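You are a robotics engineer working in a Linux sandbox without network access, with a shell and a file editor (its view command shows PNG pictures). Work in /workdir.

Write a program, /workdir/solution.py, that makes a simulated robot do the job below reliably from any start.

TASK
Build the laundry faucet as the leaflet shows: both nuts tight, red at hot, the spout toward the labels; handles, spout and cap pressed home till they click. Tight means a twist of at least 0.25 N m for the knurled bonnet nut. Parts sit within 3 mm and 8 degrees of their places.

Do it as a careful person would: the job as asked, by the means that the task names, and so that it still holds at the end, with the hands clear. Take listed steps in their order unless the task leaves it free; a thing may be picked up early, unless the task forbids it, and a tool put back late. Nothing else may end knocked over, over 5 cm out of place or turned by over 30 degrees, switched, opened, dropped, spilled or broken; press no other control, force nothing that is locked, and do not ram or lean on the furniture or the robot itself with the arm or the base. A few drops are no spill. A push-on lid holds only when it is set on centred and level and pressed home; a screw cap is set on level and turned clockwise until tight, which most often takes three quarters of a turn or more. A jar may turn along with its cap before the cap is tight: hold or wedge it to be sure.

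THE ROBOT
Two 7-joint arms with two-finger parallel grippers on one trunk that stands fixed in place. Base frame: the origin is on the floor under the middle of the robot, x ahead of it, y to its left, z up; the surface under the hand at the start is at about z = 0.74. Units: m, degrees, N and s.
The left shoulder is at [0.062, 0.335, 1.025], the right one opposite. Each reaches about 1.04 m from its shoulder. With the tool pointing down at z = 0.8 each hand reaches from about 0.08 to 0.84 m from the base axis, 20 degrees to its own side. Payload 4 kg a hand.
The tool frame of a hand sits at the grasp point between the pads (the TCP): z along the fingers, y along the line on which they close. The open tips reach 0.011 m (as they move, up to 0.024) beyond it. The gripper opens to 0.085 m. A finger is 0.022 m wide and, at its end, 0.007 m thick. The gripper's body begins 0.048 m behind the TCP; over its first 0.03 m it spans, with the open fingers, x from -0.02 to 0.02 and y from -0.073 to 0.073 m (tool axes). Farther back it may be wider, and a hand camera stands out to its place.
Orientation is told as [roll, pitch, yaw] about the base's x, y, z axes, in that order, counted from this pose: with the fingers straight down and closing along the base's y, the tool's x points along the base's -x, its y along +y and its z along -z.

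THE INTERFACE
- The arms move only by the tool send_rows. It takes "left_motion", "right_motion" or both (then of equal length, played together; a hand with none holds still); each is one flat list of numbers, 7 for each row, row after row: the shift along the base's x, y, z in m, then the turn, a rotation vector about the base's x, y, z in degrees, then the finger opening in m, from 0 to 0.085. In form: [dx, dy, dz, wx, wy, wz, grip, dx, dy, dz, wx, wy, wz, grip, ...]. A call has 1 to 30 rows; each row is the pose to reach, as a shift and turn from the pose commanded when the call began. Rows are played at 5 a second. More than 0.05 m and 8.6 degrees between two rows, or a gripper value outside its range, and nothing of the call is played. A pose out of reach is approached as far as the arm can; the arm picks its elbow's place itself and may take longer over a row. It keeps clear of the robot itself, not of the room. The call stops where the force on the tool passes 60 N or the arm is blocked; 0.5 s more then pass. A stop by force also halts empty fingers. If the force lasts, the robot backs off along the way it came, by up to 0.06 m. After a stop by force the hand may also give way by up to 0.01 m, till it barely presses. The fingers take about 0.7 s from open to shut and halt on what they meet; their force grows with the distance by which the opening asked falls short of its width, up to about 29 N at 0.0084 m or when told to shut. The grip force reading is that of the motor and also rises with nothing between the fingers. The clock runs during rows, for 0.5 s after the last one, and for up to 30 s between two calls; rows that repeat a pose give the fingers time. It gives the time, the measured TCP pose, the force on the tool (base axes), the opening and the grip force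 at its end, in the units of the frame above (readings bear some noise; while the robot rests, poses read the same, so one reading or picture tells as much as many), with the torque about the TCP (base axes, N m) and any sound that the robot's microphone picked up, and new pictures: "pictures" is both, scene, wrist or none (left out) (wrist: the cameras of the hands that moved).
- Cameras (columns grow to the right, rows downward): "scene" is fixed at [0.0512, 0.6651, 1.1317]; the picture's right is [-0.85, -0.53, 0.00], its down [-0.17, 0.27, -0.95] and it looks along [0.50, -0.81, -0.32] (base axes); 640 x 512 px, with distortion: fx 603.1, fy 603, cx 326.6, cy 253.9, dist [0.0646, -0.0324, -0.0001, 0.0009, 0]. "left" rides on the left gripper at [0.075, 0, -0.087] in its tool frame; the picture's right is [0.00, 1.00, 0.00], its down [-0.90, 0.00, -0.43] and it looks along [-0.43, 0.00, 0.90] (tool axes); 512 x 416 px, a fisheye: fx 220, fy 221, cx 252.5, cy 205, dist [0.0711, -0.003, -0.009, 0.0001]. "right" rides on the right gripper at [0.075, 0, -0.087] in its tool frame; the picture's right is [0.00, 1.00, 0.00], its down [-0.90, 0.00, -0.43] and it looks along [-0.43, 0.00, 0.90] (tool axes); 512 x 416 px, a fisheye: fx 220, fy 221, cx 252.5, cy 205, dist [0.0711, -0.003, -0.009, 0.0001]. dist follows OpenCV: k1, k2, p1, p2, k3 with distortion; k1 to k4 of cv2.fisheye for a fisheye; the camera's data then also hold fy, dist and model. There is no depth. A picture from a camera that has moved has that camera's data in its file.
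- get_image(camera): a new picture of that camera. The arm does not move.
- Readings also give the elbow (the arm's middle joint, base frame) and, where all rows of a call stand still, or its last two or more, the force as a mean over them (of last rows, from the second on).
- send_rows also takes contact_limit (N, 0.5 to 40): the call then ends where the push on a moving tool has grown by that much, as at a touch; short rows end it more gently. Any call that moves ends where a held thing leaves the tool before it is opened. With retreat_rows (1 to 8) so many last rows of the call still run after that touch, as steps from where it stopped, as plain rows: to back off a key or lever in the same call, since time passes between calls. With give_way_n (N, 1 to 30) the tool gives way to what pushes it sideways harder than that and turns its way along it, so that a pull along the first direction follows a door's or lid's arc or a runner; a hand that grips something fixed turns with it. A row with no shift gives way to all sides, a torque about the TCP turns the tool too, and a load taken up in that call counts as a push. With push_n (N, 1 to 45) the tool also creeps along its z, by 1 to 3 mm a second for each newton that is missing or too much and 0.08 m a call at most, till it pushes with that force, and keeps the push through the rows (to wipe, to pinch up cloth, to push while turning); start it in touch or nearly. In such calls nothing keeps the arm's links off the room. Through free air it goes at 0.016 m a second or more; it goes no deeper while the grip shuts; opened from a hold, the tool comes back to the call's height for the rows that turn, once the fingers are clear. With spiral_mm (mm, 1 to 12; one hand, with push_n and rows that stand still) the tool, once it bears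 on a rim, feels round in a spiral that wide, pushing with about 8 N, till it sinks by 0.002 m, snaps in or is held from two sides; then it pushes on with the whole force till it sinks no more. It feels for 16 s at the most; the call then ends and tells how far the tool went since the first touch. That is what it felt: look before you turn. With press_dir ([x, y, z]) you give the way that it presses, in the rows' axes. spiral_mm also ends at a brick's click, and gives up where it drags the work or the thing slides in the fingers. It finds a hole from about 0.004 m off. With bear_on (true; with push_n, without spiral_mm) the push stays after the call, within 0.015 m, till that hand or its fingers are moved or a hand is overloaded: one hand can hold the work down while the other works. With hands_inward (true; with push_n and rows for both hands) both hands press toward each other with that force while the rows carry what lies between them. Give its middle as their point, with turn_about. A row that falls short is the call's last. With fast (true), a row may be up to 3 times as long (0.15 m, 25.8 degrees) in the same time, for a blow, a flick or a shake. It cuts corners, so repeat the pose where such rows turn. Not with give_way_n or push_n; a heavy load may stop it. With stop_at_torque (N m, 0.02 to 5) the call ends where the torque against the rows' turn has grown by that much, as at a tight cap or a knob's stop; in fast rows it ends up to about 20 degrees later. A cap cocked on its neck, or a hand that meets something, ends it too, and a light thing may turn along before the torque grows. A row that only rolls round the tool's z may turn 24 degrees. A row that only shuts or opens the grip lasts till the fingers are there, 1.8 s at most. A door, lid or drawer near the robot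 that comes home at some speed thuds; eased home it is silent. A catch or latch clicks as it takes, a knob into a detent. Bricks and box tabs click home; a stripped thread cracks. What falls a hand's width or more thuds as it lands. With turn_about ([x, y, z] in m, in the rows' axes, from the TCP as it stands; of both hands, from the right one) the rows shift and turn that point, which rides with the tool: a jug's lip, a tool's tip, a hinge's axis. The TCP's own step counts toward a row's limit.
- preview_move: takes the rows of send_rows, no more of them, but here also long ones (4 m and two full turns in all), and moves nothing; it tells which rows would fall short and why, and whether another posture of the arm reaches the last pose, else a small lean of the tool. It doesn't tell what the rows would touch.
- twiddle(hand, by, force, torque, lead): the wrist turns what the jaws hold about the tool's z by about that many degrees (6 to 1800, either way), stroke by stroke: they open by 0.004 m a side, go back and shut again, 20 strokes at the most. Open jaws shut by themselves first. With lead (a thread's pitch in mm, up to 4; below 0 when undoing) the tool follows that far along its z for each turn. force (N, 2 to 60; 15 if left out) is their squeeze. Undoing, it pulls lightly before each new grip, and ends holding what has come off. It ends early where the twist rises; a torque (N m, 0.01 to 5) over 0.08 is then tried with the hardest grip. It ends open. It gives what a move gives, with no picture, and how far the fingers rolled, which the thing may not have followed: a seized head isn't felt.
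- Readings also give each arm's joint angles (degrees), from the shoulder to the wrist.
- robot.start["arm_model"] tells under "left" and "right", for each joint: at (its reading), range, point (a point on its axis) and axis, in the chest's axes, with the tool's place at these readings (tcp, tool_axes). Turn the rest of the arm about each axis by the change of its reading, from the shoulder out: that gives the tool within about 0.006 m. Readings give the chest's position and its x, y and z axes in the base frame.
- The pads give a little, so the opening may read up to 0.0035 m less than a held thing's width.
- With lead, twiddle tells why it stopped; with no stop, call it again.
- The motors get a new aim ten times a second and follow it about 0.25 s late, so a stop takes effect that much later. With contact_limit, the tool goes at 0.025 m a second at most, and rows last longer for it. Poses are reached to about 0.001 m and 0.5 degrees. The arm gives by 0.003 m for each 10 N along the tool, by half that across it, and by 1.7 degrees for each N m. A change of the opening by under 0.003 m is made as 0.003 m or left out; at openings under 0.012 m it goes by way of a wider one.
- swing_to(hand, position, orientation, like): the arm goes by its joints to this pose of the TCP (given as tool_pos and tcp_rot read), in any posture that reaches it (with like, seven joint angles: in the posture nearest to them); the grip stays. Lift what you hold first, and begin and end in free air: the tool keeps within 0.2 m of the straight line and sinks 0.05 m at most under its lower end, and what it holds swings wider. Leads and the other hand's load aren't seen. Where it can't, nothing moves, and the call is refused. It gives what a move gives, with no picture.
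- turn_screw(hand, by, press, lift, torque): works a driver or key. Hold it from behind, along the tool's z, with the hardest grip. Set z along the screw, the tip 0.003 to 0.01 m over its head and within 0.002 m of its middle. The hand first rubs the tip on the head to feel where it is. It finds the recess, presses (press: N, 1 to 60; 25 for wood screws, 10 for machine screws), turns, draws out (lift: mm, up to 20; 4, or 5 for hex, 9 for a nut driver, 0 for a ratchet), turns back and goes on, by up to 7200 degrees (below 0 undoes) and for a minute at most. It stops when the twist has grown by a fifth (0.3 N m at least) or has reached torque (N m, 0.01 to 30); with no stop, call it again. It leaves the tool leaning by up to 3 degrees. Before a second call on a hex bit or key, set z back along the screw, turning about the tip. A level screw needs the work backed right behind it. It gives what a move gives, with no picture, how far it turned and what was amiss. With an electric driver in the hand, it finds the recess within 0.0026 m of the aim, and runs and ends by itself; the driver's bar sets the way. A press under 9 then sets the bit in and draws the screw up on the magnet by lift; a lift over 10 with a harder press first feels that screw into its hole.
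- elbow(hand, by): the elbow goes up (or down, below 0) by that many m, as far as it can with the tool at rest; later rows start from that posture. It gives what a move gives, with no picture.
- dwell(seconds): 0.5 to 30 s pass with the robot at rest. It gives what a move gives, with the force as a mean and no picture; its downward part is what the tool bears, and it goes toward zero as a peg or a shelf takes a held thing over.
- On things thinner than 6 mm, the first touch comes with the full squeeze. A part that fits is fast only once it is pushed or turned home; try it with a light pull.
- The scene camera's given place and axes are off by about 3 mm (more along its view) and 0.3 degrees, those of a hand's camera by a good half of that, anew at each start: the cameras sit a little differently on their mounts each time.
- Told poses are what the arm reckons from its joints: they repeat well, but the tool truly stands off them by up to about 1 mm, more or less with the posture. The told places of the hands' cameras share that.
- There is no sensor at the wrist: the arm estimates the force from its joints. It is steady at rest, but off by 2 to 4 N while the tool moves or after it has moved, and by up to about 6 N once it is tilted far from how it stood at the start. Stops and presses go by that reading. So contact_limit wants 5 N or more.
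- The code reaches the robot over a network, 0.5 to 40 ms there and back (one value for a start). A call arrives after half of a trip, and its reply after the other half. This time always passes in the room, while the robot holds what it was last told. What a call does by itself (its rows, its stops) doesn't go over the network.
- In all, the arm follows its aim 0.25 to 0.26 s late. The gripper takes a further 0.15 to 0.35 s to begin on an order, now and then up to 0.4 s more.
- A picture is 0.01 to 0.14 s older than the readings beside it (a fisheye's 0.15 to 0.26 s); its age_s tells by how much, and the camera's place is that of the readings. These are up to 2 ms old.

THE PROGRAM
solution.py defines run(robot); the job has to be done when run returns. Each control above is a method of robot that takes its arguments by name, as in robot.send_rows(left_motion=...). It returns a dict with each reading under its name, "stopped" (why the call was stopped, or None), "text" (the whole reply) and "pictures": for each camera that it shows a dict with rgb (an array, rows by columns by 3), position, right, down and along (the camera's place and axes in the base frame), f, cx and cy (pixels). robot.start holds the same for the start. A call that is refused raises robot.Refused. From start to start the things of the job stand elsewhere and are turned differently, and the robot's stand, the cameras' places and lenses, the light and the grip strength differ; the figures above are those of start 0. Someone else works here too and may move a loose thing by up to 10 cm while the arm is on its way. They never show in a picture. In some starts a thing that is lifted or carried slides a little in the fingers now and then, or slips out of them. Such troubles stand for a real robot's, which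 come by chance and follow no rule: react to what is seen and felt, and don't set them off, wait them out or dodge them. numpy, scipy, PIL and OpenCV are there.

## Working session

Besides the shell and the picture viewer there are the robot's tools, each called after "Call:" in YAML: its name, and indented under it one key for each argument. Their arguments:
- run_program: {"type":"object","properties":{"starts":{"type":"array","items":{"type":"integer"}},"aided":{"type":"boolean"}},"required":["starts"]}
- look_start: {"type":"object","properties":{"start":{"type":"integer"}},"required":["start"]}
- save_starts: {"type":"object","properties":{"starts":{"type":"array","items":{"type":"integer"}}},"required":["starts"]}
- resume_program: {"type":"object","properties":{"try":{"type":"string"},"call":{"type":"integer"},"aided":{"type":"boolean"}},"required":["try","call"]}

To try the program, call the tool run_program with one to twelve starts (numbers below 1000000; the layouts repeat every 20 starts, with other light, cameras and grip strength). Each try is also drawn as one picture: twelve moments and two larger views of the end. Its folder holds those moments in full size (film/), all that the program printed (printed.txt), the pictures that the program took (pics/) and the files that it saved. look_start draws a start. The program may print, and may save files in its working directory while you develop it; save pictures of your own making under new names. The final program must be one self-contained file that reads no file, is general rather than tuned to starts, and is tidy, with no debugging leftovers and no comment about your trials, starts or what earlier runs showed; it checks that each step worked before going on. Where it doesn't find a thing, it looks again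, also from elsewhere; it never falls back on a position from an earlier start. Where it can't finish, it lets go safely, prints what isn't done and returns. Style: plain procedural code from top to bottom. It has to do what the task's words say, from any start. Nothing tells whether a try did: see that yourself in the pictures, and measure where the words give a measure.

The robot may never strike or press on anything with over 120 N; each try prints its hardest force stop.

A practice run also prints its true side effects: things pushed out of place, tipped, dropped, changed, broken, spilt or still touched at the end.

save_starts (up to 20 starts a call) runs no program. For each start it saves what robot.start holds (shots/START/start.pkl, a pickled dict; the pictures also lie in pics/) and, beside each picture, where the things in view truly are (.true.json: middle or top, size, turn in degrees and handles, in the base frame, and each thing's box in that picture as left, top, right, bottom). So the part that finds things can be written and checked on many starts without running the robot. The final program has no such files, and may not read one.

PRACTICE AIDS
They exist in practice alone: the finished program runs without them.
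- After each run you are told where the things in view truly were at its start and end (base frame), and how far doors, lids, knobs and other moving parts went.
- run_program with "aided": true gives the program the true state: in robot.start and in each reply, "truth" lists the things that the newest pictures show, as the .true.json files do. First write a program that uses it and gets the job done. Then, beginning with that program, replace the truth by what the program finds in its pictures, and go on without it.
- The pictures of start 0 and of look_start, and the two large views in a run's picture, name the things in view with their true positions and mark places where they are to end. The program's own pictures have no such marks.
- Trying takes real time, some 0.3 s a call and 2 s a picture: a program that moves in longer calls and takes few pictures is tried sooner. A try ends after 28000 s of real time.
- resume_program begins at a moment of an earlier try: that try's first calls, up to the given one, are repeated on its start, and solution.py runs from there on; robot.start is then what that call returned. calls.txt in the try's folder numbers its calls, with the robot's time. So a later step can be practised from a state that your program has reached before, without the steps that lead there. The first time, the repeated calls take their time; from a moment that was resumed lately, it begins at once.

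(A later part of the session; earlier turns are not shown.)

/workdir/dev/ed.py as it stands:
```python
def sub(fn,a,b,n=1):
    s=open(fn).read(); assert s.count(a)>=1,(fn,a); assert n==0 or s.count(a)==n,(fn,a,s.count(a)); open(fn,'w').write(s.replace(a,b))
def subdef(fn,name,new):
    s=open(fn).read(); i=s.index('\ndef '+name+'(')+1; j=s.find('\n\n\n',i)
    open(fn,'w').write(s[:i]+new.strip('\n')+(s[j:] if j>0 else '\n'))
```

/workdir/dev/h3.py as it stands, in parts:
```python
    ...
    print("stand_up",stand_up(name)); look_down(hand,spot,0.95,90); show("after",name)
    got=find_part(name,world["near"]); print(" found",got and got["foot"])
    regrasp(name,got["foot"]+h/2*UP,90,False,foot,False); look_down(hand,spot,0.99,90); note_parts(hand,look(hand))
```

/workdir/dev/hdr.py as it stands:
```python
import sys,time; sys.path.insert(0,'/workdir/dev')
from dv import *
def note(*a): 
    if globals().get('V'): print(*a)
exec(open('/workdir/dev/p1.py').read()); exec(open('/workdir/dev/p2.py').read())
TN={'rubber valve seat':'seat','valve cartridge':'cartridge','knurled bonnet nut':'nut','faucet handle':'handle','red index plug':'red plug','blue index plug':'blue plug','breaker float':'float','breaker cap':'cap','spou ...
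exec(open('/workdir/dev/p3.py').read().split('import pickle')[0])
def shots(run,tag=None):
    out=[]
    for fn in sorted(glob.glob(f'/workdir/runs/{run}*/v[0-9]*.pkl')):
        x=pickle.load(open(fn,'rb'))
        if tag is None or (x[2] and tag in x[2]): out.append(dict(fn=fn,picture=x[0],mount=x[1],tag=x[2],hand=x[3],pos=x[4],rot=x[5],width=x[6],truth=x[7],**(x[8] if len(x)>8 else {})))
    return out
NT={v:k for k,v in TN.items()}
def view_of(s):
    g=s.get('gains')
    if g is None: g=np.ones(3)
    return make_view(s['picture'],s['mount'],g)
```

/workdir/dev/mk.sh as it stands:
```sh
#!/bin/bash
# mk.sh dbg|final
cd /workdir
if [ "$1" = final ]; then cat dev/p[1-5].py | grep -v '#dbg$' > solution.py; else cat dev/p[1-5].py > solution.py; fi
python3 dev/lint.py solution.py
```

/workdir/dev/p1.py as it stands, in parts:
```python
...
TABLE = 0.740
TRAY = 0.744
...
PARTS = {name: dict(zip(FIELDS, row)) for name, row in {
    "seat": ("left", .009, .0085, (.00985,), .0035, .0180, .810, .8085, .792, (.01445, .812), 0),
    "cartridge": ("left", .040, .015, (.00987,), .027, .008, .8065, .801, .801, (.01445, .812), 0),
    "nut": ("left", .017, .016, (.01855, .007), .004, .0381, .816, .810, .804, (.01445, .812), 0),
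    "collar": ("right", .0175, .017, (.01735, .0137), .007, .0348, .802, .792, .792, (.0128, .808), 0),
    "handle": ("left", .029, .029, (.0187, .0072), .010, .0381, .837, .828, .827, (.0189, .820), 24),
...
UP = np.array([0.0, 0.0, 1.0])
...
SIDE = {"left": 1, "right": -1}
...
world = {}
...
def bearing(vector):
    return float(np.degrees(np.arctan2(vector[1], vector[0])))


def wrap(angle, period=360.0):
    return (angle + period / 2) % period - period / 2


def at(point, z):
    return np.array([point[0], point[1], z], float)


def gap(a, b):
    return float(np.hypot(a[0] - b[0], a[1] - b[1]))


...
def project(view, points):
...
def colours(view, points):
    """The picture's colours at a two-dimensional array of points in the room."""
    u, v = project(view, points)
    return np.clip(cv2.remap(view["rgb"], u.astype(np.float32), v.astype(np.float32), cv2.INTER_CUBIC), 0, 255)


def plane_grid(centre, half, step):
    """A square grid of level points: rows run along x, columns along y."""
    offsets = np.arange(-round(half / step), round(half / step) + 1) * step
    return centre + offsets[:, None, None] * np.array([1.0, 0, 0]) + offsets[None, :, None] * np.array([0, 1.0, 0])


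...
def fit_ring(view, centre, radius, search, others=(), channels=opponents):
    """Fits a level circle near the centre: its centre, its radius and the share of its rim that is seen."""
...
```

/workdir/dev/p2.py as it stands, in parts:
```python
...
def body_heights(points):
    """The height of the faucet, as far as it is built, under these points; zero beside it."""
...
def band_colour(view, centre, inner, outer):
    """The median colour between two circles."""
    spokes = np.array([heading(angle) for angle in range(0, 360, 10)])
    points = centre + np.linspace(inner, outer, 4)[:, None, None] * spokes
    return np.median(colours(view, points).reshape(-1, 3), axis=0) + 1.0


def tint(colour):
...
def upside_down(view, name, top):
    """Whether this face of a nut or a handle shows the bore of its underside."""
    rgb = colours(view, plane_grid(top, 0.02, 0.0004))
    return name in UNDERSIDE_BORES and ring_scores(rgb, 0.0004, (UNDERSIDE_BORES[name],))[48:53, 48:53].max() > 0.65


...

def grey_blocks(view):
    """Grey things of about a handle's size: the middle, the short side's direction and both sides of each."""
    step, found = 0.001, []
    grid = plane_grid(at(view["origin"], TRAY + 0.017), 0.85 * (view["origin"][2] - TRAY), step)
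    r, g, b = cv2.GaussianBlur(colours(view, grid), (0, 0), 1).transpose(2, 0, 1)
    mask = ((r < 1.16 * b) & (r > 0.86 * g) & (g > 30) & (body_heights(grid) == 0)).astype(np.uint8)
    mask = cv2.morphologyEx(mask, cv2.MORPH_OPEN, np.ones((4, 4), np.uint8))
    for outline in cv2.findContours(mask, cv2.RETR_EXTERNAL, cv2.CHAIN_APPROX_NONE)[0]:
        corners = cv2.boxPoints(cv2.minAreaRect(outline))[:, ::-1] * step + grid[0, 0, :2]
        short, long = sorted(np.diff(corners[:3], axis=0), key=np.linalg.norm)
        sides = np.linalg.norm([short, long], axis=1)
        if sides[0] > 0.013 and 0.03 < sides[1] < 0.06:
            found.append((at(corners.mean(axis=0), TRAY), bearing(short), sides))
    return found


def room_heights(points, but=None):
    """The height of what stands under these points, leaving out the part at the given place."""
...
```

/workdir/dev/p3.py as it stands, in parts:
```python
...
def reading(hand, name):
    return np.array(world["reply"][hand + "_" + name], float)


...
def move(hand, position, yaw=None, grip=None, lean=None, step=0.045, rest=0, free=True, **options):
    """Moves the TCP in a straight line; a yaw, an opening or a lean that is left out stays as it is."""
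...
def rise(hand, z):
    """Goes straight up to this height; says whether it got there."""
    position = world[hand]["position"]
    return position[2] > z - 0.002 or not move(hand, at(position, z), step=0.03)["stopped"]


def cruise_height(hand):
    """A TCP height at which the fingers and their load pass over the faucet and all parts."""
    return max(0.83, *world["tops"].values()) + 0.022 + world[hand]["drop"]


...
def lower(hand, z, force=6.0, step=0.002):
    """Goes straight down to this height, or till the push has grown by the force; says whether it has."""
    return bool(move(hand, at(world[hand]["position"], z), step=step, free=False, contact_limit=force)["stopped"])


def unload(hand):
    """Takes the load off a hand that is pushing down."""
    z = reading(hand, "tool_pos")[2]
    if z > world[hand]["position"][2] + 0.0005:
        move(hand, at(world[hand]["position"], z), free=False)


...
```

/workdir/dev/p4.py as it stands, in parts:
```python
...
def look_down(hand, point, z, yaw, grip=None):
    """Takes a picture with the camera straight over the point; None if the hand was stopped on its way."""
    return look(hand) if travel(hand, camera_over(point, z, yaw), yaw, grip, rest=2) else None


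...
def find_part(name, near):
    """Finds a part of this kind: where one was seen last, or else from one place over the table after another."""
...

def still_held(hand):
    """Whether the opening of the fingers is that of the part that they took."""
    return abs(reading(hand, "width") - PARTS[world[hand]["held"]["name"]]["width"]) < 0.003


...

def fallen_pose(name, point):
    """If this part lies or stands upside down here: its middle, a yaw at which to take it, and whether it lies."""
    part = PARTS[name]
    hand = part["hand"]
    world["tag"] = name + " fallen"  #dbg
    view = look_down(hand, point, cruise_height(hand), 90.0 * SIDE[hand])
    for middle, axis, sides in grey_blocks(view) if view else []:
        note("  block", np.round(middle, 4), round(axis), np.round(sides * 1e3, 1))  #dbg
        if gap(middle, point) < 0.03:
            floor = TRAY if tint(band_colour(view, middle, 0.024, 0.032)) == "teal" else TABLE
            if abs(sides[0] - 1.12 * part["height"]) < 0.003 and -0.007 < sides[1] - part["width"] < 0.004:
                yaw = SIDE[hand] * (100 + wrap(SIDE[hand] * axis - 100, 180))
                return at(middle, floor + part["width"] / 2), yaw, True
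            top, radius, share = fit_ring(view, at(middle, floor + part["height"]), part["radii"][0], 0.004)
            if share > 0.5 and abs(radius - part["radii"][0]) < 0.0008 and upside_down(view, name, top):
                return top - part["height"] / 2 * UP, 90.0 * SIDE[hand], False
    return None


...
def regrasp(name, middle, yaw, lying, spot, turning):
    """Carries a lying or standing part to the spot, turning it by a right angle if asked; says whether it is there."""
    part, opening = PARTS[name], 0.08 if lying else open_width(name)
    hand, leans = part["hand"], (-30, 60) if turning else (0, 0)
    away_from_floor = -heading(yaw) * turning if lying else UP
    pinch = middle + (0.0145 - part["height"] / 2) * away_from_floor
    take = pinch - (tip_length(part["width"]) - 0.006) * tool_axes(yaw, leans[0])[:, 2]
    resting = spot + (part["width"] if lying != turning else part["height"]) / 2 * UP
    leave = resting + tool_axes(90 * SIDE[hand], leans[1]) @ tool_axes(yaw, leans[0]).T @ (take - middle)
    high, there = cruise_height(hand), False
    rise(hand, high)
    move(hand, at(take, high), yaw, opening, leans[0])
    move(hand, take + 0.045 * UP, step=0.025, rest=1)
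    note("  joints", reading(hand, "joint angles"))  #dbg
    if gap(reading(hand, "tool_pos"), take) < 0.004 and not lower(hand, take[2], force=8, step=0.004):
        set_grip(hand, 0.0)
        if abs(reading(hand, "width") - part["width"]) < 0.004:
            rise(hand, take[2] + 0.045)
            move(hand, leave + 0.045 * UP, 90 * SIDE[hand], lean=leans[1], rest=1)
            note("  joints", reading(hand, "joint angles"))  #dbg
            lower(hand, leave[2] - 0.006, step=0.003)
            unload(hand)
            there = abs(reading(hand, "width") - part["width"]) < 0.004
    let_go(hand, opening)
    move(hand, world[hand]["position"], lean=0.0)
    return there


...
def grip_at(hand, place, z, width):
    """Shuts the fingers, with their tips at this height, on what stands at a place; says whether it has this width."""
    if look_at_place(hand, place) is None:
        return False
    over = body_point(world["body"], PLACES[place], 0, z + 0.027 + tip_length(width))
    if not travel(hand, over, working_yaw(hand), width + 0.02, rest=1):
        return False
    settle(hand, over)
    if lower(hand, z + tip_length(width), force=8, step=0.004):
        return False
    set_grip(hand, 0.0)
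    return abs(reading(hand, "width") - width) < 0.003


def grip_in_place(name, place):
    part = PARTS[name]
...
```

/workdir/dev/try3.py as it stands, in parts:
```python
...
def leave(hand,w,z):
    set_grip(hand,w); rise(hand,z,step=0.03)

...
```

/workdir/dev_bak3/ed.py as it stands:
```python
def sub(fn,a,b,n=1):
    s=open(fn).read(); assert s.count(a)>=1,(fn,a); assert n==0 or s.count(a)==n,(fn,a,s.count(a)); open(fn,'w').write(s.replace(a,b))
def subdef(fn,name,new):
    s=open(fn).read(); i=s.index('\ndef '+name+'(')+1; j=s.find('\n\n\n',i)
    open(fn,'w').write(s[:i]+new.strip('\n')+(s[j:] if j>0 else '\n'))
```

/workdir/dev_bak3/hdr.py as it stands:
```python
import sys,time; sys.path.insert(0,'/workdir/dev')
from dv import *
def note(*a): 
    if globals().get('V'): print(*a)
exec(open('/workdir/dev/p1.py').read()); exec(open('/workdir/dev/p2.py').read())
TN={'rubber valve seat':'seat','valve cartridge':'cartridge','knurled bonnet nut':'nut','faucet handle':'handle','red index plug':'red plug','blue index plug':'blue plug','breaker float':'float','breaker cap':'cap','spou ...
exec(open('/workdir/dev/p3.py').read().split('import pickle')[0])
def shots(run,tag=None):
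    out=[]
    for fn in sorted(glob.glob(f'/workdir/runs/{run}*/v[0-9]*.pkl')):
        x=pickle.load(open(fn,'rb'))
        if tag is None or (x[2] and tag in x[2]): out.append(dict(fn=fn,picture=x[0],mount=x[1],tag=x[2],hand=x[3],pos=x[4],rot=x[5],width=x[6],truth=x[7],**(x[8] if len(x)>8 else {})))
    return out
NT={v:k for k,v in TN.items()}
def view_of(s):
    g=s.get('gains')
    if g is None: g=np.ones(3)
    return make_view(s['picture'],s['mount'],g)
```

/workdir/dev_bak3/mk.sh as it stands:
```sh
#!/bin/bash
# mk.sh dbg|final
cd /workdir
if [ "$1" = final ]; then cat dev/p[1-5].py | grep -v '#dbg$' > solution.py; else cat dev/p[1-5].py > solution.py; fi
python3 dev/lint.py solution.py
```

View /workdir/dev/o.png

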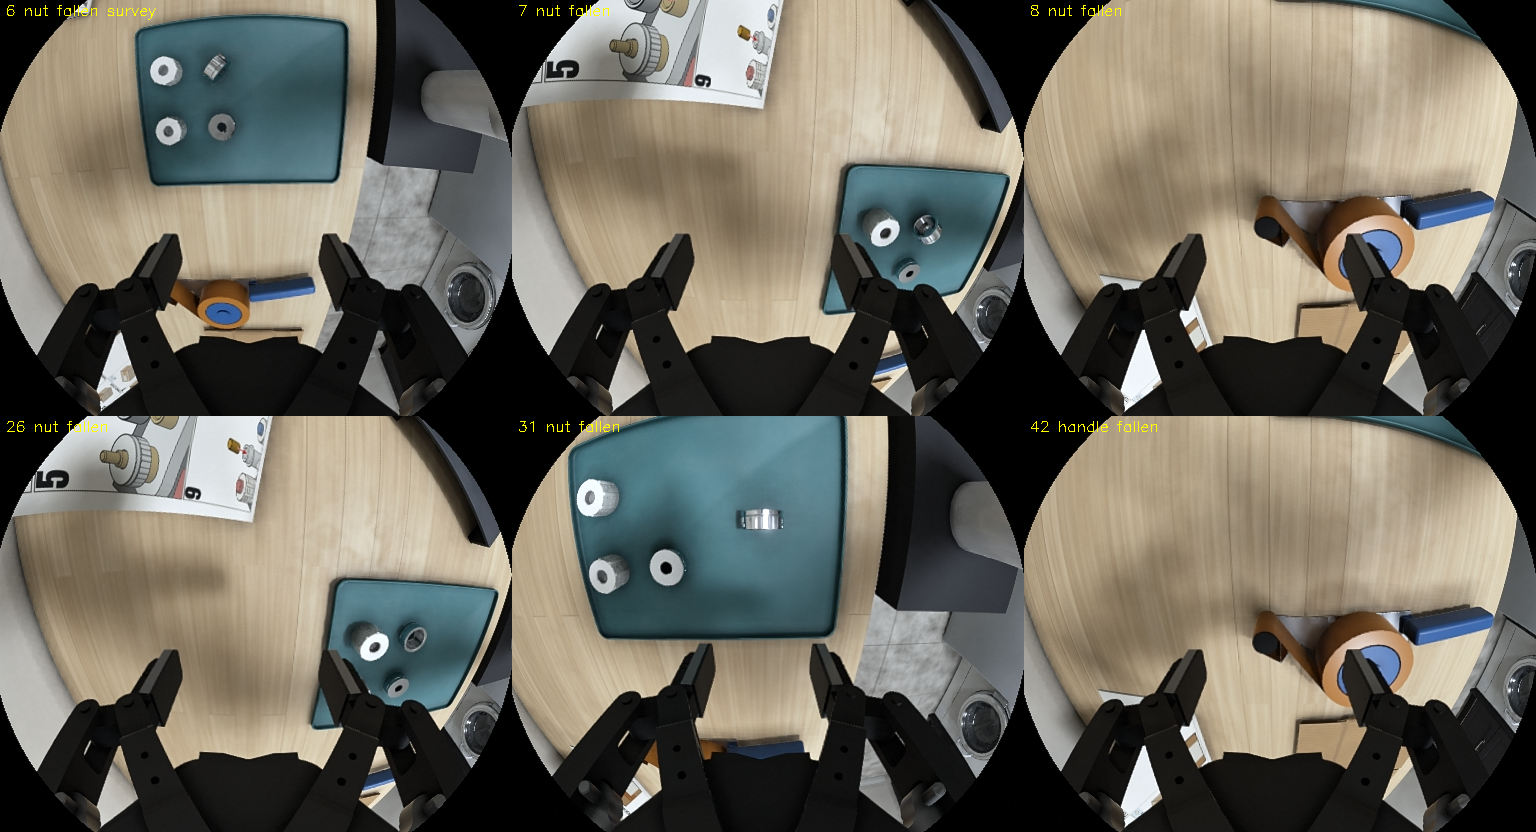

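```bash
cd /workdir && python3 - <<'E'
exec(open('dev/ed.py').read())
subdef('dev/p2.py','grey_blocks','''
def grey_blocks(view):
    """Grey things of about a handle's size on tray or table: the foot, the short side's way and both sides of each."""
    step, found, height = 0.001, [], view["origin"][2] - TRAY
    grid = plane_grid(at(view["origin"], TRAY + 0.017), 0.85 * height, step)
    r, g, b = cv2.GaussianBlur(colours(view, grid), (0, 0), 1).transpose(2, 0, 1)
    mask = ((r < 1.16 * b) & (r > 0.86 * g) & (g > 30) & (body_heights(grid) == 0)).astype(np.uint8)
    mask = cv2.morphologyEx(mask, cv2.MORPH_OPEN, np.ones((4, 4), np.uint8))
    for outline in cv2.findContours(mask, cv2.RETR_EXTERNAL, cv2.CHAIN_APPROX_NONE)[0]:
        corners = cv2.boxPoints(cv2.minAreaRect(outline))[:, ::-1] * step + grid[0, 0, :2]
        short, long = sorted(np.diff(corners[:3], axis=0), key=np.linalg.norm)
        middle, sides = at(corners.mean(axis=0), TRAY + 0.017), np.linalg.norm([short, long], axis=1)
        floor = {"teal": TRAY, "wood": TABLE}.get(tint(band_colour(view, middle, 0.028, 0.036)))
        if floor and sides[0] > 0.013 and 0.026 < sides[1] < 0.06 and gap(middle, view["origin"]) < 0.65 * height:
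            found.append((at(middle, floor), bearing(short), sides))
    return found
''')
subdef('dev/p4.py','fallen_pose','''
def fallen_pose(name, point):
    """If this part lies or stands upside down here: its middle, a yaw at which to take it, and whether it lies."""
    part = PARTS[name]
    hand, height, width = part["hand"], part["height"], part["width"]
    world["tag"] = name + " fallen"  #dbg
    view = look_down(hand, point, cruise_height(hand), 90.0 * SIDE[hand])
    for foot, axis, sides in grey_blocks(view) if view else []:
        note("  block", np.round(foot, 4), round(axis), np.round(sides * 1e3, 1))  #dbg
        if gap(foot, point) > 0.03:
            continue
        if abs(sides[0] - 1.12 * height) < 0.003 and sides[1] < width + 0.006:
            return foot + width / 2 * UP, SIDE[hand] * (100 + wrap(SIDE[hand] * axis - 100, 180)), True
        top, radius, share = fit_ring(view, foot + height * UP, part["radii"][0], 0.004)
        if share > 0.5 and abs(radius - part["radii"][0]) < 0.0008 and upside_down(view, name, top):
            return top - height / 2 * UP, 90.0 * SIDE[hand], False
    return None
''')
E
cat > dev/t_y6.py <<'E'
exec(open('/workdir/dev/hdr.py').read())
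from multiprocessing import Pool
def g(s):
    world.update(body=s['body'],tops=s['tops'],done=s['done']); v=view_of(s)
    T=[t for t in s['truth'] or [] if t['name'] in('faucet handle','knurled bonnet nut') and t['centre'][2]<0.8]
    B=grey_blocks(v)
    false=[(s['fn'][14:],np.round(m[:2],3).tolist(),np.round(sd*1e3).tolist()) for m,a,sd in B if all(gap(m,t['centre'])>0.02 for t in T)]
    miss=[(s['fn'][14:],t['name'][-4:],t['tilt'],round(gap(t['centre'],v['origin']),2)) for t in T if gap(t['centre'],v['origin'])<0.16*(v['origin'][2]-TRAY)/0.33 and all(gap(m,t['centre'])>0.02 for m,a,sd in B)]
    return false,miss,len(T)
if __name__=='__main__':
    with Pool(8) as p:
        C=[s for r in ('014','015','016','017','025','026','027','028') for s in shots(r) if s['tag'] and s['truth'] and s['hand']=='left' and 'body' in s and s['tag'].split()[0] in('nut','handle') and any(w in s['tag'] for w in ('survey','fallen','lying','upside'))]
        R=p.map(g,C); print(len(C),sum(r[2] for r in R)); print('false',sum((r[0] for r in R),[])); print('miss',sum((r[1] for r in R),[]))
E
python3 dev/t_y6.py
```

```text
192 484
false [('014_start102/v063.pkl', [0.671, -0.206], [23.0, 34.0]), ('014_start102/v063.pkl', [0.524, -0.211], [29.0, 31.0]), ('014_start102/v071.pkl', [0.754, 0.147], [15.0, 35.0]), ('014_start102/v076.pkl', [0.527, -0.214], [30.0, 31.0]), ('014_start102/v077.pkl', [0.668, -0.206], [32.0, 36.0]), ('014_start102/v077.pkl', [0.524, -0.211], [30.0, 31.0]), ('015_start117/v067.pkl', [0.373, 0.075], [22.0, 27.0]), ('015_start117/v067.pkl', [0.314, 0.098], [20.0, 57.0]), ('017_start174/v082.pkl', [0.508, -0.273], [31.0, 32.0]), ('017_start174/v090.pkl', [0.509, -0.272], [32.0, 32.0]), ('027_start174/v008.pkl', [0.508, -0.272], [31.0, 32.0]), ('027_start174/v016.pkl',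 [0.509, -0.272], [31.0, 31.0]), ('028_start144/v069.pkl', [0.489, -0.159], [13.0, 32.0]), ('028_start144/v069.pkl', [0.342, -0.178], [29.0, 31.0]), ('028_start144/v077.pkl', [0.343, -0.181], [30.0, 30.0]), ('028_start144/v078.pkl', [0.481, -0.153], [35.0, 35.0]), ('028_start144/v078.pkl', [0.342, -0.178], [29.0, 32.0])]
miss []
```

```bash
cd /workdir && python3 - <<'E'
exec(open('dev/ed.py').read())
sub('dev/p4.py','''and sides[1] < width + 0.006:''','''and sides[0] + 0.004 < sides[1] < width + 0.006:''')
sub('dev/h3.py','''    got=find_part(name,world["near"]); print(" found",got and got["foot"])
''','''    got=find_part(name,world["near"]); print(" found",got and got["foot"])
    if got is None or gap(got["foot"],spot)>0.06: return
''')
E
(echo 'CASES=[("handle",1,50,(0,0)),("nut",2,90,(0.0,0.0)),("handle",2,120,(0.0,0.0)),("nut",1,200,(0.0,0.0))]'; cat dev/h3.py) > dev/h4.py
python3 dev/mkres.py 016_start144 nut hot dev/h4.py && dev/mk.sh dbg
```

```text
016_start144 call 144 t 179.4
unused top: []
resumed unused {'lying', 'w'}
1254 lines; long: []
```

Call:
resume_program:
  try: "016_start144"
  call: 144
  aided: true

```text
start 144: the program ran to its end; ended at 890 s after 457 calls; force stops 0; side effects: none; picture: runs/029_start144/film.png
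truly, at the start (base frame, m): faucet body middle [0.387, 0.077, 0.776], turned -41.0 degrees; rubber valve seat middle [0.297, 0.406, 0.748], turned -89.0 degrees; valve cartridge middle [0.362, 0.407, 0.764], turned -89.0 degrees; red index plug middle [0.274, -0.156, 0.752], turned -87.0 degrees; rubber valve seat middle [0.298, 0.321, 0.748], turned -89.0 degrees; valve cartridge middle [0.363, 0.322, 0.764], turned -89.0 degrees; blue index plug middle [0.277, -0.216, 0.752], turned -87.0 degrees; spout collar middle [0.479, -0.155, 0.753], turned -87.0 degrees; breaker float middle [0.409, -0.159, 0.755], turned -87.0 degrees; knurled bonnet nut middle [0.43, 0.409, 0.752], turned -89.0 degrees; faucet handle middle [0.505, 0.41, 0.758], turned -89.0 degrees; knurled bonnet nut middle [0.431, 0.324, 0.752], turned -89.0 degrees; faucet handle middle [0.506, 0.325, 0.758], turned -89.0 degrees; swing spout middle [0.414, -0.289, 0.786], turned -87.0 degrees; breaker cap middle [0.34, -0.178, 0.76], turned -87.0 degrees; teal valve tray middle [0.402, 0.373, 0.746], turned -89.0 degrees
truly, at the end (base frame, m): faucet body middle [0.387, 0.077, 0.776], turned -41.0 degrees; valve cartridge middle [0.426, 0.043, 0.821], turned -40.0 degrees; red index plug middle [0.274, -0.156, 0.752], turned -87.0 degrees; valve cartridge middle [0.349, 0.11, 0.821], turned -40.0 degrees; blue index plug middle [0.277, -0.216, 0.752], turned -87.0 degrees; spout collar middle [0.479, -0.155, 0.753], turned -87.0 degrees; breaker float middle [0.409, -0.159, 0.755], turned -87.0 degrees; knurled bonnet nut middle [0.431, 0.409, 0.752], turned -75.0 degrees; faucet handle middle [0.505, 0.41, 0.758], turned -89.0 degrees; knurled bonnet nut middle [0.432, 0.324, 0.752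], turned 92.0 degrees; faucet handle middle [0.507, 0.325, 0.758], turned -94.0 degrees; swing spout middle [0.414, -0.289, 0.786], turned -87.0 degrees; breaker cap middle [0.34, -0.178, 0.76], turned -87.0 degrees; teal valve tray middle [0.402, 0.373, 0.746], turned -89.0 degrees; teal spout tray middle [0.382, -0.22, 0.757], turned -87.0 degrees
   set handle [([0.505, 0.41, 0.758], 0), ([0.507, 0.326, 0.763], 90)]
stand_up True
   after [([0.505, 0.41, 0.758], 0), ([0.331, 0.365, 0.758], 0)]
 found [0.33119006 0.36595362 0.744     ]
   set nut [([0.43, 0.409, 0.752], 180), ([0.431, 0.324, 0.752], 0)]
stand_up True
   after [([0.33, 0.366, 0.752], 0), ([0.431, 0.324, 0.752], 0)]
 found [0.33083799 0.36603598 0.744     ]
   set handle [([0.505, 0.41, 0.758], 0), ([0.507, 0.326, 0.758], 180)]
stand_up True
   after [([0.505, 0.41, 0.758], 0), ([0.33, 0.366, 0.758], 0)]
 found [0.3306602  0.36648253 0.744     ]
   set nut [([0.431, 0.409, 0.752], 0), ([0.43, 0.328, 0.763], 90)]
stand_up True
   after [([0.431, 0.409, 0.752], 0), ([0.331, 0.364, 0.752], 0)]
 found [0.3309043  0.36516106 0.744     ]
Not done: nut (hot), nut (cold), collar (middle), handle (hot), handle (cold), red plug (hot), blue plug (cold), spout (middle), float (middle), cap (middle)
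```

```bash
cd /workdir && (echo 'CASES=[("handle",1,170,(0.0,0)),("nut",2,90,(0.0,0.0))]'; cat dev/h3.py) > dev/h4.py
python3 dev/mkres.py 017_start150 nut hot dev/h4.py && dev/mk.sh dbg; cat tab.txt | head -30
```

```text
017_start150 call 142 t 193.3
unused top: []
resumed unused {'lying', 'w'}
1254 lines; long: []
--- 0 [0.4526, 0.0799, 1.0505] [0.0, 0.0, 0.0] [0.4026, -0.2224, 1.1123] [0.1, -0.1, 0.0] [0.0, 0.0, 1.0249] [0.0512 0.6651 1.1317] [17.5, 23.6, -23.1, 77.7, 9.1, 80.5, 139.7] [-40.0, 25.3, -86.7, 86.2, 25.3, 91.9, 134.6]
    blue index plug [0.358, -0.4, 0.752] [0.019, 0.019, 0.016] -83.0 0 [0.744, 0.76] 
    breaker cap [0.419, -0.357, 0.76] [0.031, 0.031, 0.032] -83.0 0 [0.744, 0.775] 
    breaker float [0.486, -0.334, 0.755] [0.014, 0.014, 0.023] -83.0 0 [0.744, 0.767] 
    faucet body [0.465, -0.07, 0.776] [0.2, 0.12, 0.072] 20.0 0 [0.74, 0.812] 
    faucet handle [0.554, 0.142, 0.758] [0.038, 0.038, 0.029] -93.0 0 [0.744, 0.773] 
    faucet handle [0.559, 0.227, 0.758] [0.038, 0.038, 0.029] -93.0 0 [0.744, 0.773] 
    knurled bonnet nut [0.479, 0.147, 0.752] [0.038, 0.038, 0.017] -93.0 0 [0.744, 0.761] 
    knurled bonnet nut [0.484, 0.232, 0.752] [0.038, 0.038, 0.017] -93.0 0 [0.744, 0.761] 
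    red index plug [0.351, -0.34, 0.752] [0.019, 0.019, 0.016] -83.0 0 [0.744, 0.76] 
    rubber valve seat [0.346, 0.155, 0.748] [0.02, 0.02, 0.009] -93.0 0 [0.744, 0.753] 
    rubber valve seat [0.351, 0.24, 0.748] [0.02, 0.02, 0.009] -93.0 0 [0.744, 0.753] 
    spout collar [0.556, -0.326, 0.753] [0.035, 0.035, 0.018] -83.0 0 [0.744, 0.761] 
    swing spout [0.499, -0.464, 0.786] [0.031, 0.155, 0.084] -83.0 0 [0.744, 0.828] [[0.561, -0.456, 0.794]]
    teal valve tray [0.454, 0.198, 0.746] [0.25, 0.31, 0.012] -93.0 0 [0.74, 0.752] 
    valve cartridge [0.411, 0.151, 0.764] [0.02, 0.02, 0.04] -93.0 0 [0.744, 0.784] 
    valve cartridge [0.416, 0.236, 0.764] [0.02, 0.02, 0.04] -93.0 0 [0.744, 0.784] 
--- 1 [0.4502, 0.0924, 1.0964] [0.0, 0.0, 0.0] [0.4604, -0.3753, 1.0406] [-0.1, 0.0, 0.1] [0.0001, -0.0001, 1.0246] [0.0498 0.6695 1.1057] [17.3, 21.4, -21.6, 72.2, 7.8, 87.8, 142.1] [41.9, 22.5, 69.3, 93.2, -21.3, 79.2, -149.8]
    blue index plug [0.347, -0.37, 0.752] [0.019, 0.019, 0.016] -101.0 0 [0.744, 0.76] 
    breaker cap [0.417, -0.347, 0.76] [0.031, 0.031, 0.032] -101.0 0 [0.744, 0.775] 
    breaker float [0.489, -0.346, 0.755] [0.014, 0.014, 0.023] -101.0 0 [0.744, 0.767] 
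    faucet body [0.424, -0.089, 0.776] [0.2, 0.12, 0.072] 1.0 0 [0.74, 0.812] 
    faucet handle [0.563, 0.13, 0.758] [0.038, 0.038, 0.029] -91.0 0 [0.744, 0.773] 
    faucet handle [0.565, 0.215, 0.758] [0.038, 0.038, 0.029] -91.0 0 [0.744, 0.773] 
    knurled bonnet nut [0.488, 0.131, 0.752] [0.038, 0.038, 0.017] -91.0 0 [0.744, 0.761] 
    knurled bonnet nut [0.49, 0.216, 0.752] [0.038, 0.038, 0.017] -91.0 0 [0.744, 0.761] 
    red index plug [0.358, -0.311, 0.752] [0.019, 0.019, 0.016] -101.0 0 [0.744, 0.76] 
    rubber valve seat [0.355, 0.134, 0.748] [0.02, 0.02, 0.009] -91.0 0 [0.744, 0.753] 
    rubber valve seat [0.357, 0.219, 0.748] [0.02, 0.02, 0.009] -91.0 0 [0.744, 0.753] 
    spout collar [0.558, -0.359, 0.753] [0.035, 0.035, 0.018] -101.0 0 [0.744, 0.761] 
```

Call:
resume_program:
  try: "017_start150"
  call: 142
  aided: true

```text
start 150: the program ran to its end; ended at 510 s after 205 calls; force stops 0; side effects: none; picture: runs/030_start150/film.png
truly, at the start (base frame, m): faucet body middle [0.403, -0.063, 0.776], turned 16.0 degrees; rubber valve seat middle [0.326, 0.246, 0.748], turned -87.0 degrees; valve cartridge middle [0.391, 0.25, 0.764], turned -87.0 degrees; red index plug middle [0.354, -0.372, 0.752], turned -88.0 degrees; rubber valve seat middle [0.331, 0.161, 0.748], turned -87.0 degrees; valve cartridge middle [0.396, 0.165, 0.764], turned -87.0 degrees; blue index plug middle [0.357, -0.432, 0.752], turned -88.0 degrees; spout collar middle [0.56, -0.373, 0.753], turned -88.0 degrees; breaker float middle [0.49, -0.376, 0.755], turned -88.0 degrees; knurled bonnet nut middle [0.459, 0.253, 0.752], turned -87.0 degrees; faucet handle middle [0.534, 0.257, 0.758], turned -87.0 degrees; knurled bonnet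 nut middle [0.463, 0.168, 0.752], turned -87.0 degrees; faucet handle middle [0.538, 0.172, 0.758], turned -87.0 degrees; swing spout middle [0.493, -0.506, 0.786], turned -88.0 degrees; breaker cap middle [0.42, -0.394, 0.76], turned -88.0 degrees; teal spout tray middle [0.462, -0.437, 0.757], turned -88.0 degrees
truly, at the end (base frame, m): faucet body middle [0.403, -0.063, 0.776], turned 16.0 degrees; valve cartridge middle [0.452, -0.049, 0.821], turned 19.0 degrees; red index plug middle [0.354, -0.372, 0.752], turned -88.0 degrees; valve cartridge middle [0.354, -0.076, 0.821], turned 22.0 degrees; blue index plug middle [0.357, -0.432, 0.752], turned -88.0 degrees; spout collar middle [0.56, -0.373, 0.753], turned -88.0 degrees; breaker float middle [0.49, -0.376, 0.755], turned -88.0 degrees; knurled bonnet nut middle [0.364, 0.203, 0.752], turned 14.0 degrees; faucet handle middle [0.534, 0.258, 0.758], turned -79.0 degrees; knurled bonnet nut middle [0.464, 0.168, 0.752], turned -87.0 degrees; faucet handle middle [0.538, 0.172, 0.758], turned -87.0 degrees; swing spout middle [0.493, -0.506, 0.786], turned -88.0 degrees; breaker cap middle [0.42, -0.394, 0.76], turned -88.0 degrees; teal spout tray middle [0.462, -0.437, 0.757], turned -88.0 degrees; teal valve tray middle [0.433, 0.217, 0.746], turned -87.0 degrees
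   set handle [([0.534, 0.259, 0.763], 90), ([0.538, 0.172, 0.758], 0)]
stand_up True
   after [([0.363, 0.205, 0.758], 0), ([0.538, 0.172, 0.758], 0)]
 found [0.36318689 0.20609006 0.744     ]
   set nut [([0.459, 0.253, 0.752], 180), ([0.464, 0.168, 0.752], 0)]
stand_up True
   after [([0.364, 0.203, 0.752], 180), ([0.464, 0.168, 0.752], 0)]
 found [0.46371232 0.16879146 0.744     ]
Not done: nut (hot), nut (cold), collar (middle), handle (hot), handle (cold), red plug (hot), blue plug (cold), spout (middle), float (middle), cap (middle)
```

```bash
cd /workdir && awk '/HOOK nut/{p=1} p' runs/030_start150/log.txt | cut -c1-220 | grep -v "^  parts" | head -70
```

```text
HOOK nut 2 90 [0.4593692  0.25375295 0.744     ]
   t472.2 l [402.8 312.2 990.2] e [-0.4 -0.3  0.2] [-0.1, 0.1, 89.9] F [1.6, 0.3, 1.4] w 0.08 0.1  
   shot 21 nut fallen survey
   t474.4 l [538.3 249.2 886.8] e [ 0.2  0.1 -0.2] [0.0, 0.0, 89.9] F [0.6, -0.8, 2.0] w 0.08 0.1  
   shot 22 nut fallen
  block [0.539  0.1738 0.744 ] 90 [42. 42.]
  block [0.5345 0.2603 0.744 ] 0 [41. 47.]
  block [0.4602 0.2544 0.744 ] 27 [38.5 38.5]
  block [0.4643 0.1731 0.744 ] 106 [48.2 51.6]
   t475.8 l [534.2 335.7 887.3] e [-0.3  0.4  0.3] [0.0, 0.0, 89.9] F [-0.5, -0.7, 3.3] w 0.08 0.0  
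   shot 23 nut fallen
  block [0.5401 0.1781 0.744 ] 90 [38. 42.]
  block [0.5351 0.2586 0.744 ] 90 [41. 42.]
  block [0.4656 0.1711 0.744 ] 90 [36. 39.]
  block [0.4616 0.2571 0.744 ] 90 [46. 51.]
   t477.5 l [463.8 245.5 887.2] e [-0.2 -0.3  0.2] [0.0, 0.0, 89.9] F [0.1, 0.6, 1.7] w 0.08 0.0  
   shot 24 nut fallen
  block [0.5391 0.1739 0.744 ] 90 [41. 47.]
  block [0.5346 0.2594 0.744 ] 135 [42.4 50.9]
  block [0.4641 0.1689 0.744 ] 90 [37. 39.]
  block [0.4601 0.2539 0.744 ] 90 [37. 37.]
   t478.9 l [459.8 329.7 887.4] e [ 0.3 -0.1  0.4] [0.0, 0.1, 89.9] F [-0.1, 1.0, 3.0] w 0.08 0.0  
   shot 25 nut fallen
  block [0.54   0.1744 0.744 ] 29 [41.7 51.3]
  block [0.5349 0.2595 0.744 ] 90 [40. 47.]
  block [0.4649 0.1715 0.744 ] 90 [34. 37.]
  block [0.4604 0.255  0.744 ] 90 [37. 38.]
FALLEN (array([0.45923468, 0.25409601, 0.7525    ]), 90.0, False)
   t480.5 l [459.3 254.3 887. ] e [ 0.1  0.2 -0. ] [0.0, 0.0, 89.9] F [1.1, 1.4, 1.5] w 0.0572 0.1  
   t481.8 l [459.  254.5 820.1] e [-0.2  0.4 -0.1] [0.0, 0.0, 89.9] F [1.2, -1.5, 1.2] w 0.0572 0.1  
  joints [-18.6  39.9 -43.2 111.1  38.6  44.6  43.3]
   t484.8 l [458.5 254.1 775.2] e [-0.7 -0.  -0. ] [0.0, 0.0, 89.9] F [0.6, 0.1, 1.7] w 0.0572 0.0 {'contact_limit': 8} 
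   t486.4 l [458.6 254.  775.6] e [-0.6 -0.1  0.4] [-0.1, 0.0, 89.9] F [0.6, -0.8, 1.0] w 0.0368 31.8  
   t487.3 l [458.9 254.7 820. ] e [-0.3  0.6 -0.2] [-0.1, 0.1, 89.9] F [1.9, -1.1, 0.0] w 0.0368 31.2  
   t488.7 l [361.8 205.9 819.7] e [ 0.1  0.  -0.5] [-0.1, 0.0, 90.3] F [1.5, 1.3, 3.2] w 0.026 0.1  stopped in row 4 (left hand): the held thing left the tool; the commanded pose is now the measured one
  joints [ -9.4  32.5 -43.  125.8  38.9  35.8  27.7]
   t492.6 l [361.9 205.5 777.6] e [ 0.1 -0.4  8.4] [0.0, 0.0, 90.3] F [0.6, -0.3, 1.7] w 0.0 25.0 {'contact_limit': 6.0} stopped in row 17 (left hand): the force on the tool changed by as much as was asked; the commanded
   t494.3 l [361.8 205.9 777.5] e [ 0.   0.  -0.1] [0.0, 0.0, 90.3] F [2.7, 0.7, 2.3] w 0.0576 0.1  
   t495.7 l [361.4 205.7 887.8] e [-0.4 -0.2  0.8] [-0.2, 0.0, 90.4] F [1.8, -0.1, 4.4] w 0.0576 0.2  
   t496.4 l [361.1 205.5 887.3] e [-0.3 -0.2 -0.5] [0.0, 0.0, 90.3] F [2.4, 0.3, 4.3] w 0.0576 0.1  
   t497.3 l [361.5 205.6 946.7] e [ 0.3  0.  -0.3] [-0.2, 0.1, 90.4] F [1.2, 0.0, 1.7] w 0.0576 0.1  
   t500.6 l [ 400.3  340.4 1030.2] e [0. 0. 0.] [0.0, 0.0, 90.2] F [0.7, 0.5, 2.2] w 0.0576 0.0 home 
   t502.1 l [361.4 281.2 949.9] e [-0.3  0.3 -0.1] [0.1, 0.2, 89.7] F [2.5, -1.1, 0.4] w 0.0576 0.0  
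   shot 26 nut fallen
   t503.4 l [361.4 280.  989.5] e [-0.3 -0.9 -0.5] [-0.2, -0.4, 90.2] F [-0.5, -0.4, 3.2] w 0.0576 0.1  
   shot 27 nut survey
   t505.3 l [463.3 242.9 886.5] e [ 0.6 -0.8 -0.5] [0.1, 0.0, 90.2] F [0.8, -1.1, 2.0] w 0.0576 0.1  
   t506.6 l [462.7 243.7 860.3] e [-0.   0.   0.3] [0.0, 0.0, 90.2] F [1.1, 1.5, 2.5] w 0.0576 0.0  
   shot 28 nut close
  measure nut [0.4637 0.1688 0.76  ] d [1.  0.1] dr 0.1 share 0.84 True
   t508.0 l [462.1 244.2 947.4] e [-0.6  0.5  0.4] [-0.1, 0.0, 89.7] F [0.2, -0.4, 0.5] w 0.0576 0.1  
   t509.6 l [ 399.7  340.4 1030.1] e [0. 0. 0.] [-0.1, 0.1, 89.8] F [1.5, -0.6, 1.0] w 0.0576 0.1 home 
```

```bash
cd /workdir && python3 - <<'E'
exec(open('dev/ed.py').read())
sub('dev/p4.py','''        if abs(reading(hand, "width") - part["width"]) < 0.004:
            rise(hand, take[2] + 0.045)
            move(hand, leave + 0.045 * UP, 90 * SIDE[hand], lean=leans[1], rest=1)
            note("  joints", reading(hand, "joint angles"))  #dbg
            lower(hand, leave[2] - 0.006, step=0.003)
            unload(hand)
            there = abs(reading(hand, "width") - part["width"]) < 0.004
''','''        if holds(hand, part["width"]) and rise(hand, take[2] + 0.045):
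            move(hand, leave + 0.045 * UP, 90 * SIDE[hand], lean=leans[1], rest=1)
            there = holds(hand, part["width"])
    if there:
        lower(hand, leave[2] - 0.006, step=0.003)
        unload(hand)
''')
sub('dev/p4.py','''    note("  joints", reading(hand, "joint angles"))  #dbg
''','')
sub('dev/p4.py','''def still_held(hand):
    """Whether the opening of the fingers is that of the part that they took."""
    return abs(reading(hand, "width") - PARTS[world[hand]["held"]["name"]]["width"]) < 0.003
''','''def holds(hand, width):
    """Whether the shut fingers have something of this width between them."""
    return abs(reading(hand, "width") - width) < 0.003


def still_held(hand):
    return holds(hand, PARTS[world[hand]["held"]["name"]]["width"])
''')
sub('dev/p4.py','''    return abs(reading(hand, "width") - width) < 0.003


def grip_in_place''','''    return holds(hand, width)


def grip_in_place''')
E
python3 - <<'E'
exec(open('/workdir/dev/hdr.py').read())
from PIL import Image
ims=[]
for s in shots('017_start172')+shots('017_start171'):
    if s['tag'] in('collar close','collar hover','collar lifted','collar check'):
        v=view_of(s); t=[t for t in s['truth'] if t['name']=='spout collar'] if s['truth'] else None
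        if not t: continue
        u,w=project(v,np.array(t[0]['centre'])); u,w=int(u),int(w)
        im=np.asarray(s['picture']['rgb'])[max(0,w-60):w+60,max(0,u-60):u+60]
        ims.append(cv2.resize(im,(360,360),interpolation=cv2.INTER_CUBIC))
print(len(ims))
while len(ims)%4: ims.append(ims[0]*0)
Image.fromarray(np.vstack([np.hstack(ims[i:i+4]) for i in range(0,len(ims),4)])).save('/workdir/dev/o.png')
E
```

```text
8
```

View /workdir/dev/o.png

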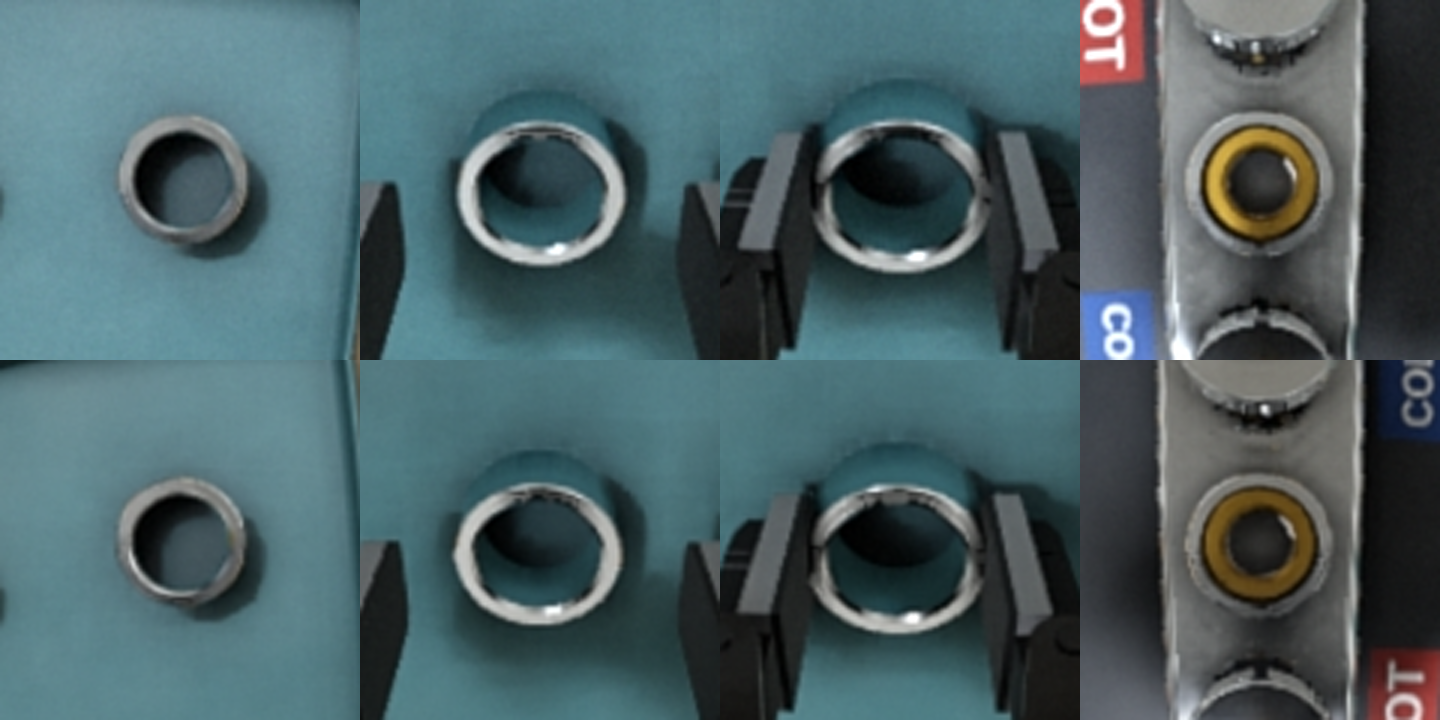

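```bash
cd /workdir && rm -f dev/p5.py && dev/mk.sh dbg
```

```text
unused top: []
run UNDEFINED {'resumed'}
1228 lines; long: []
```

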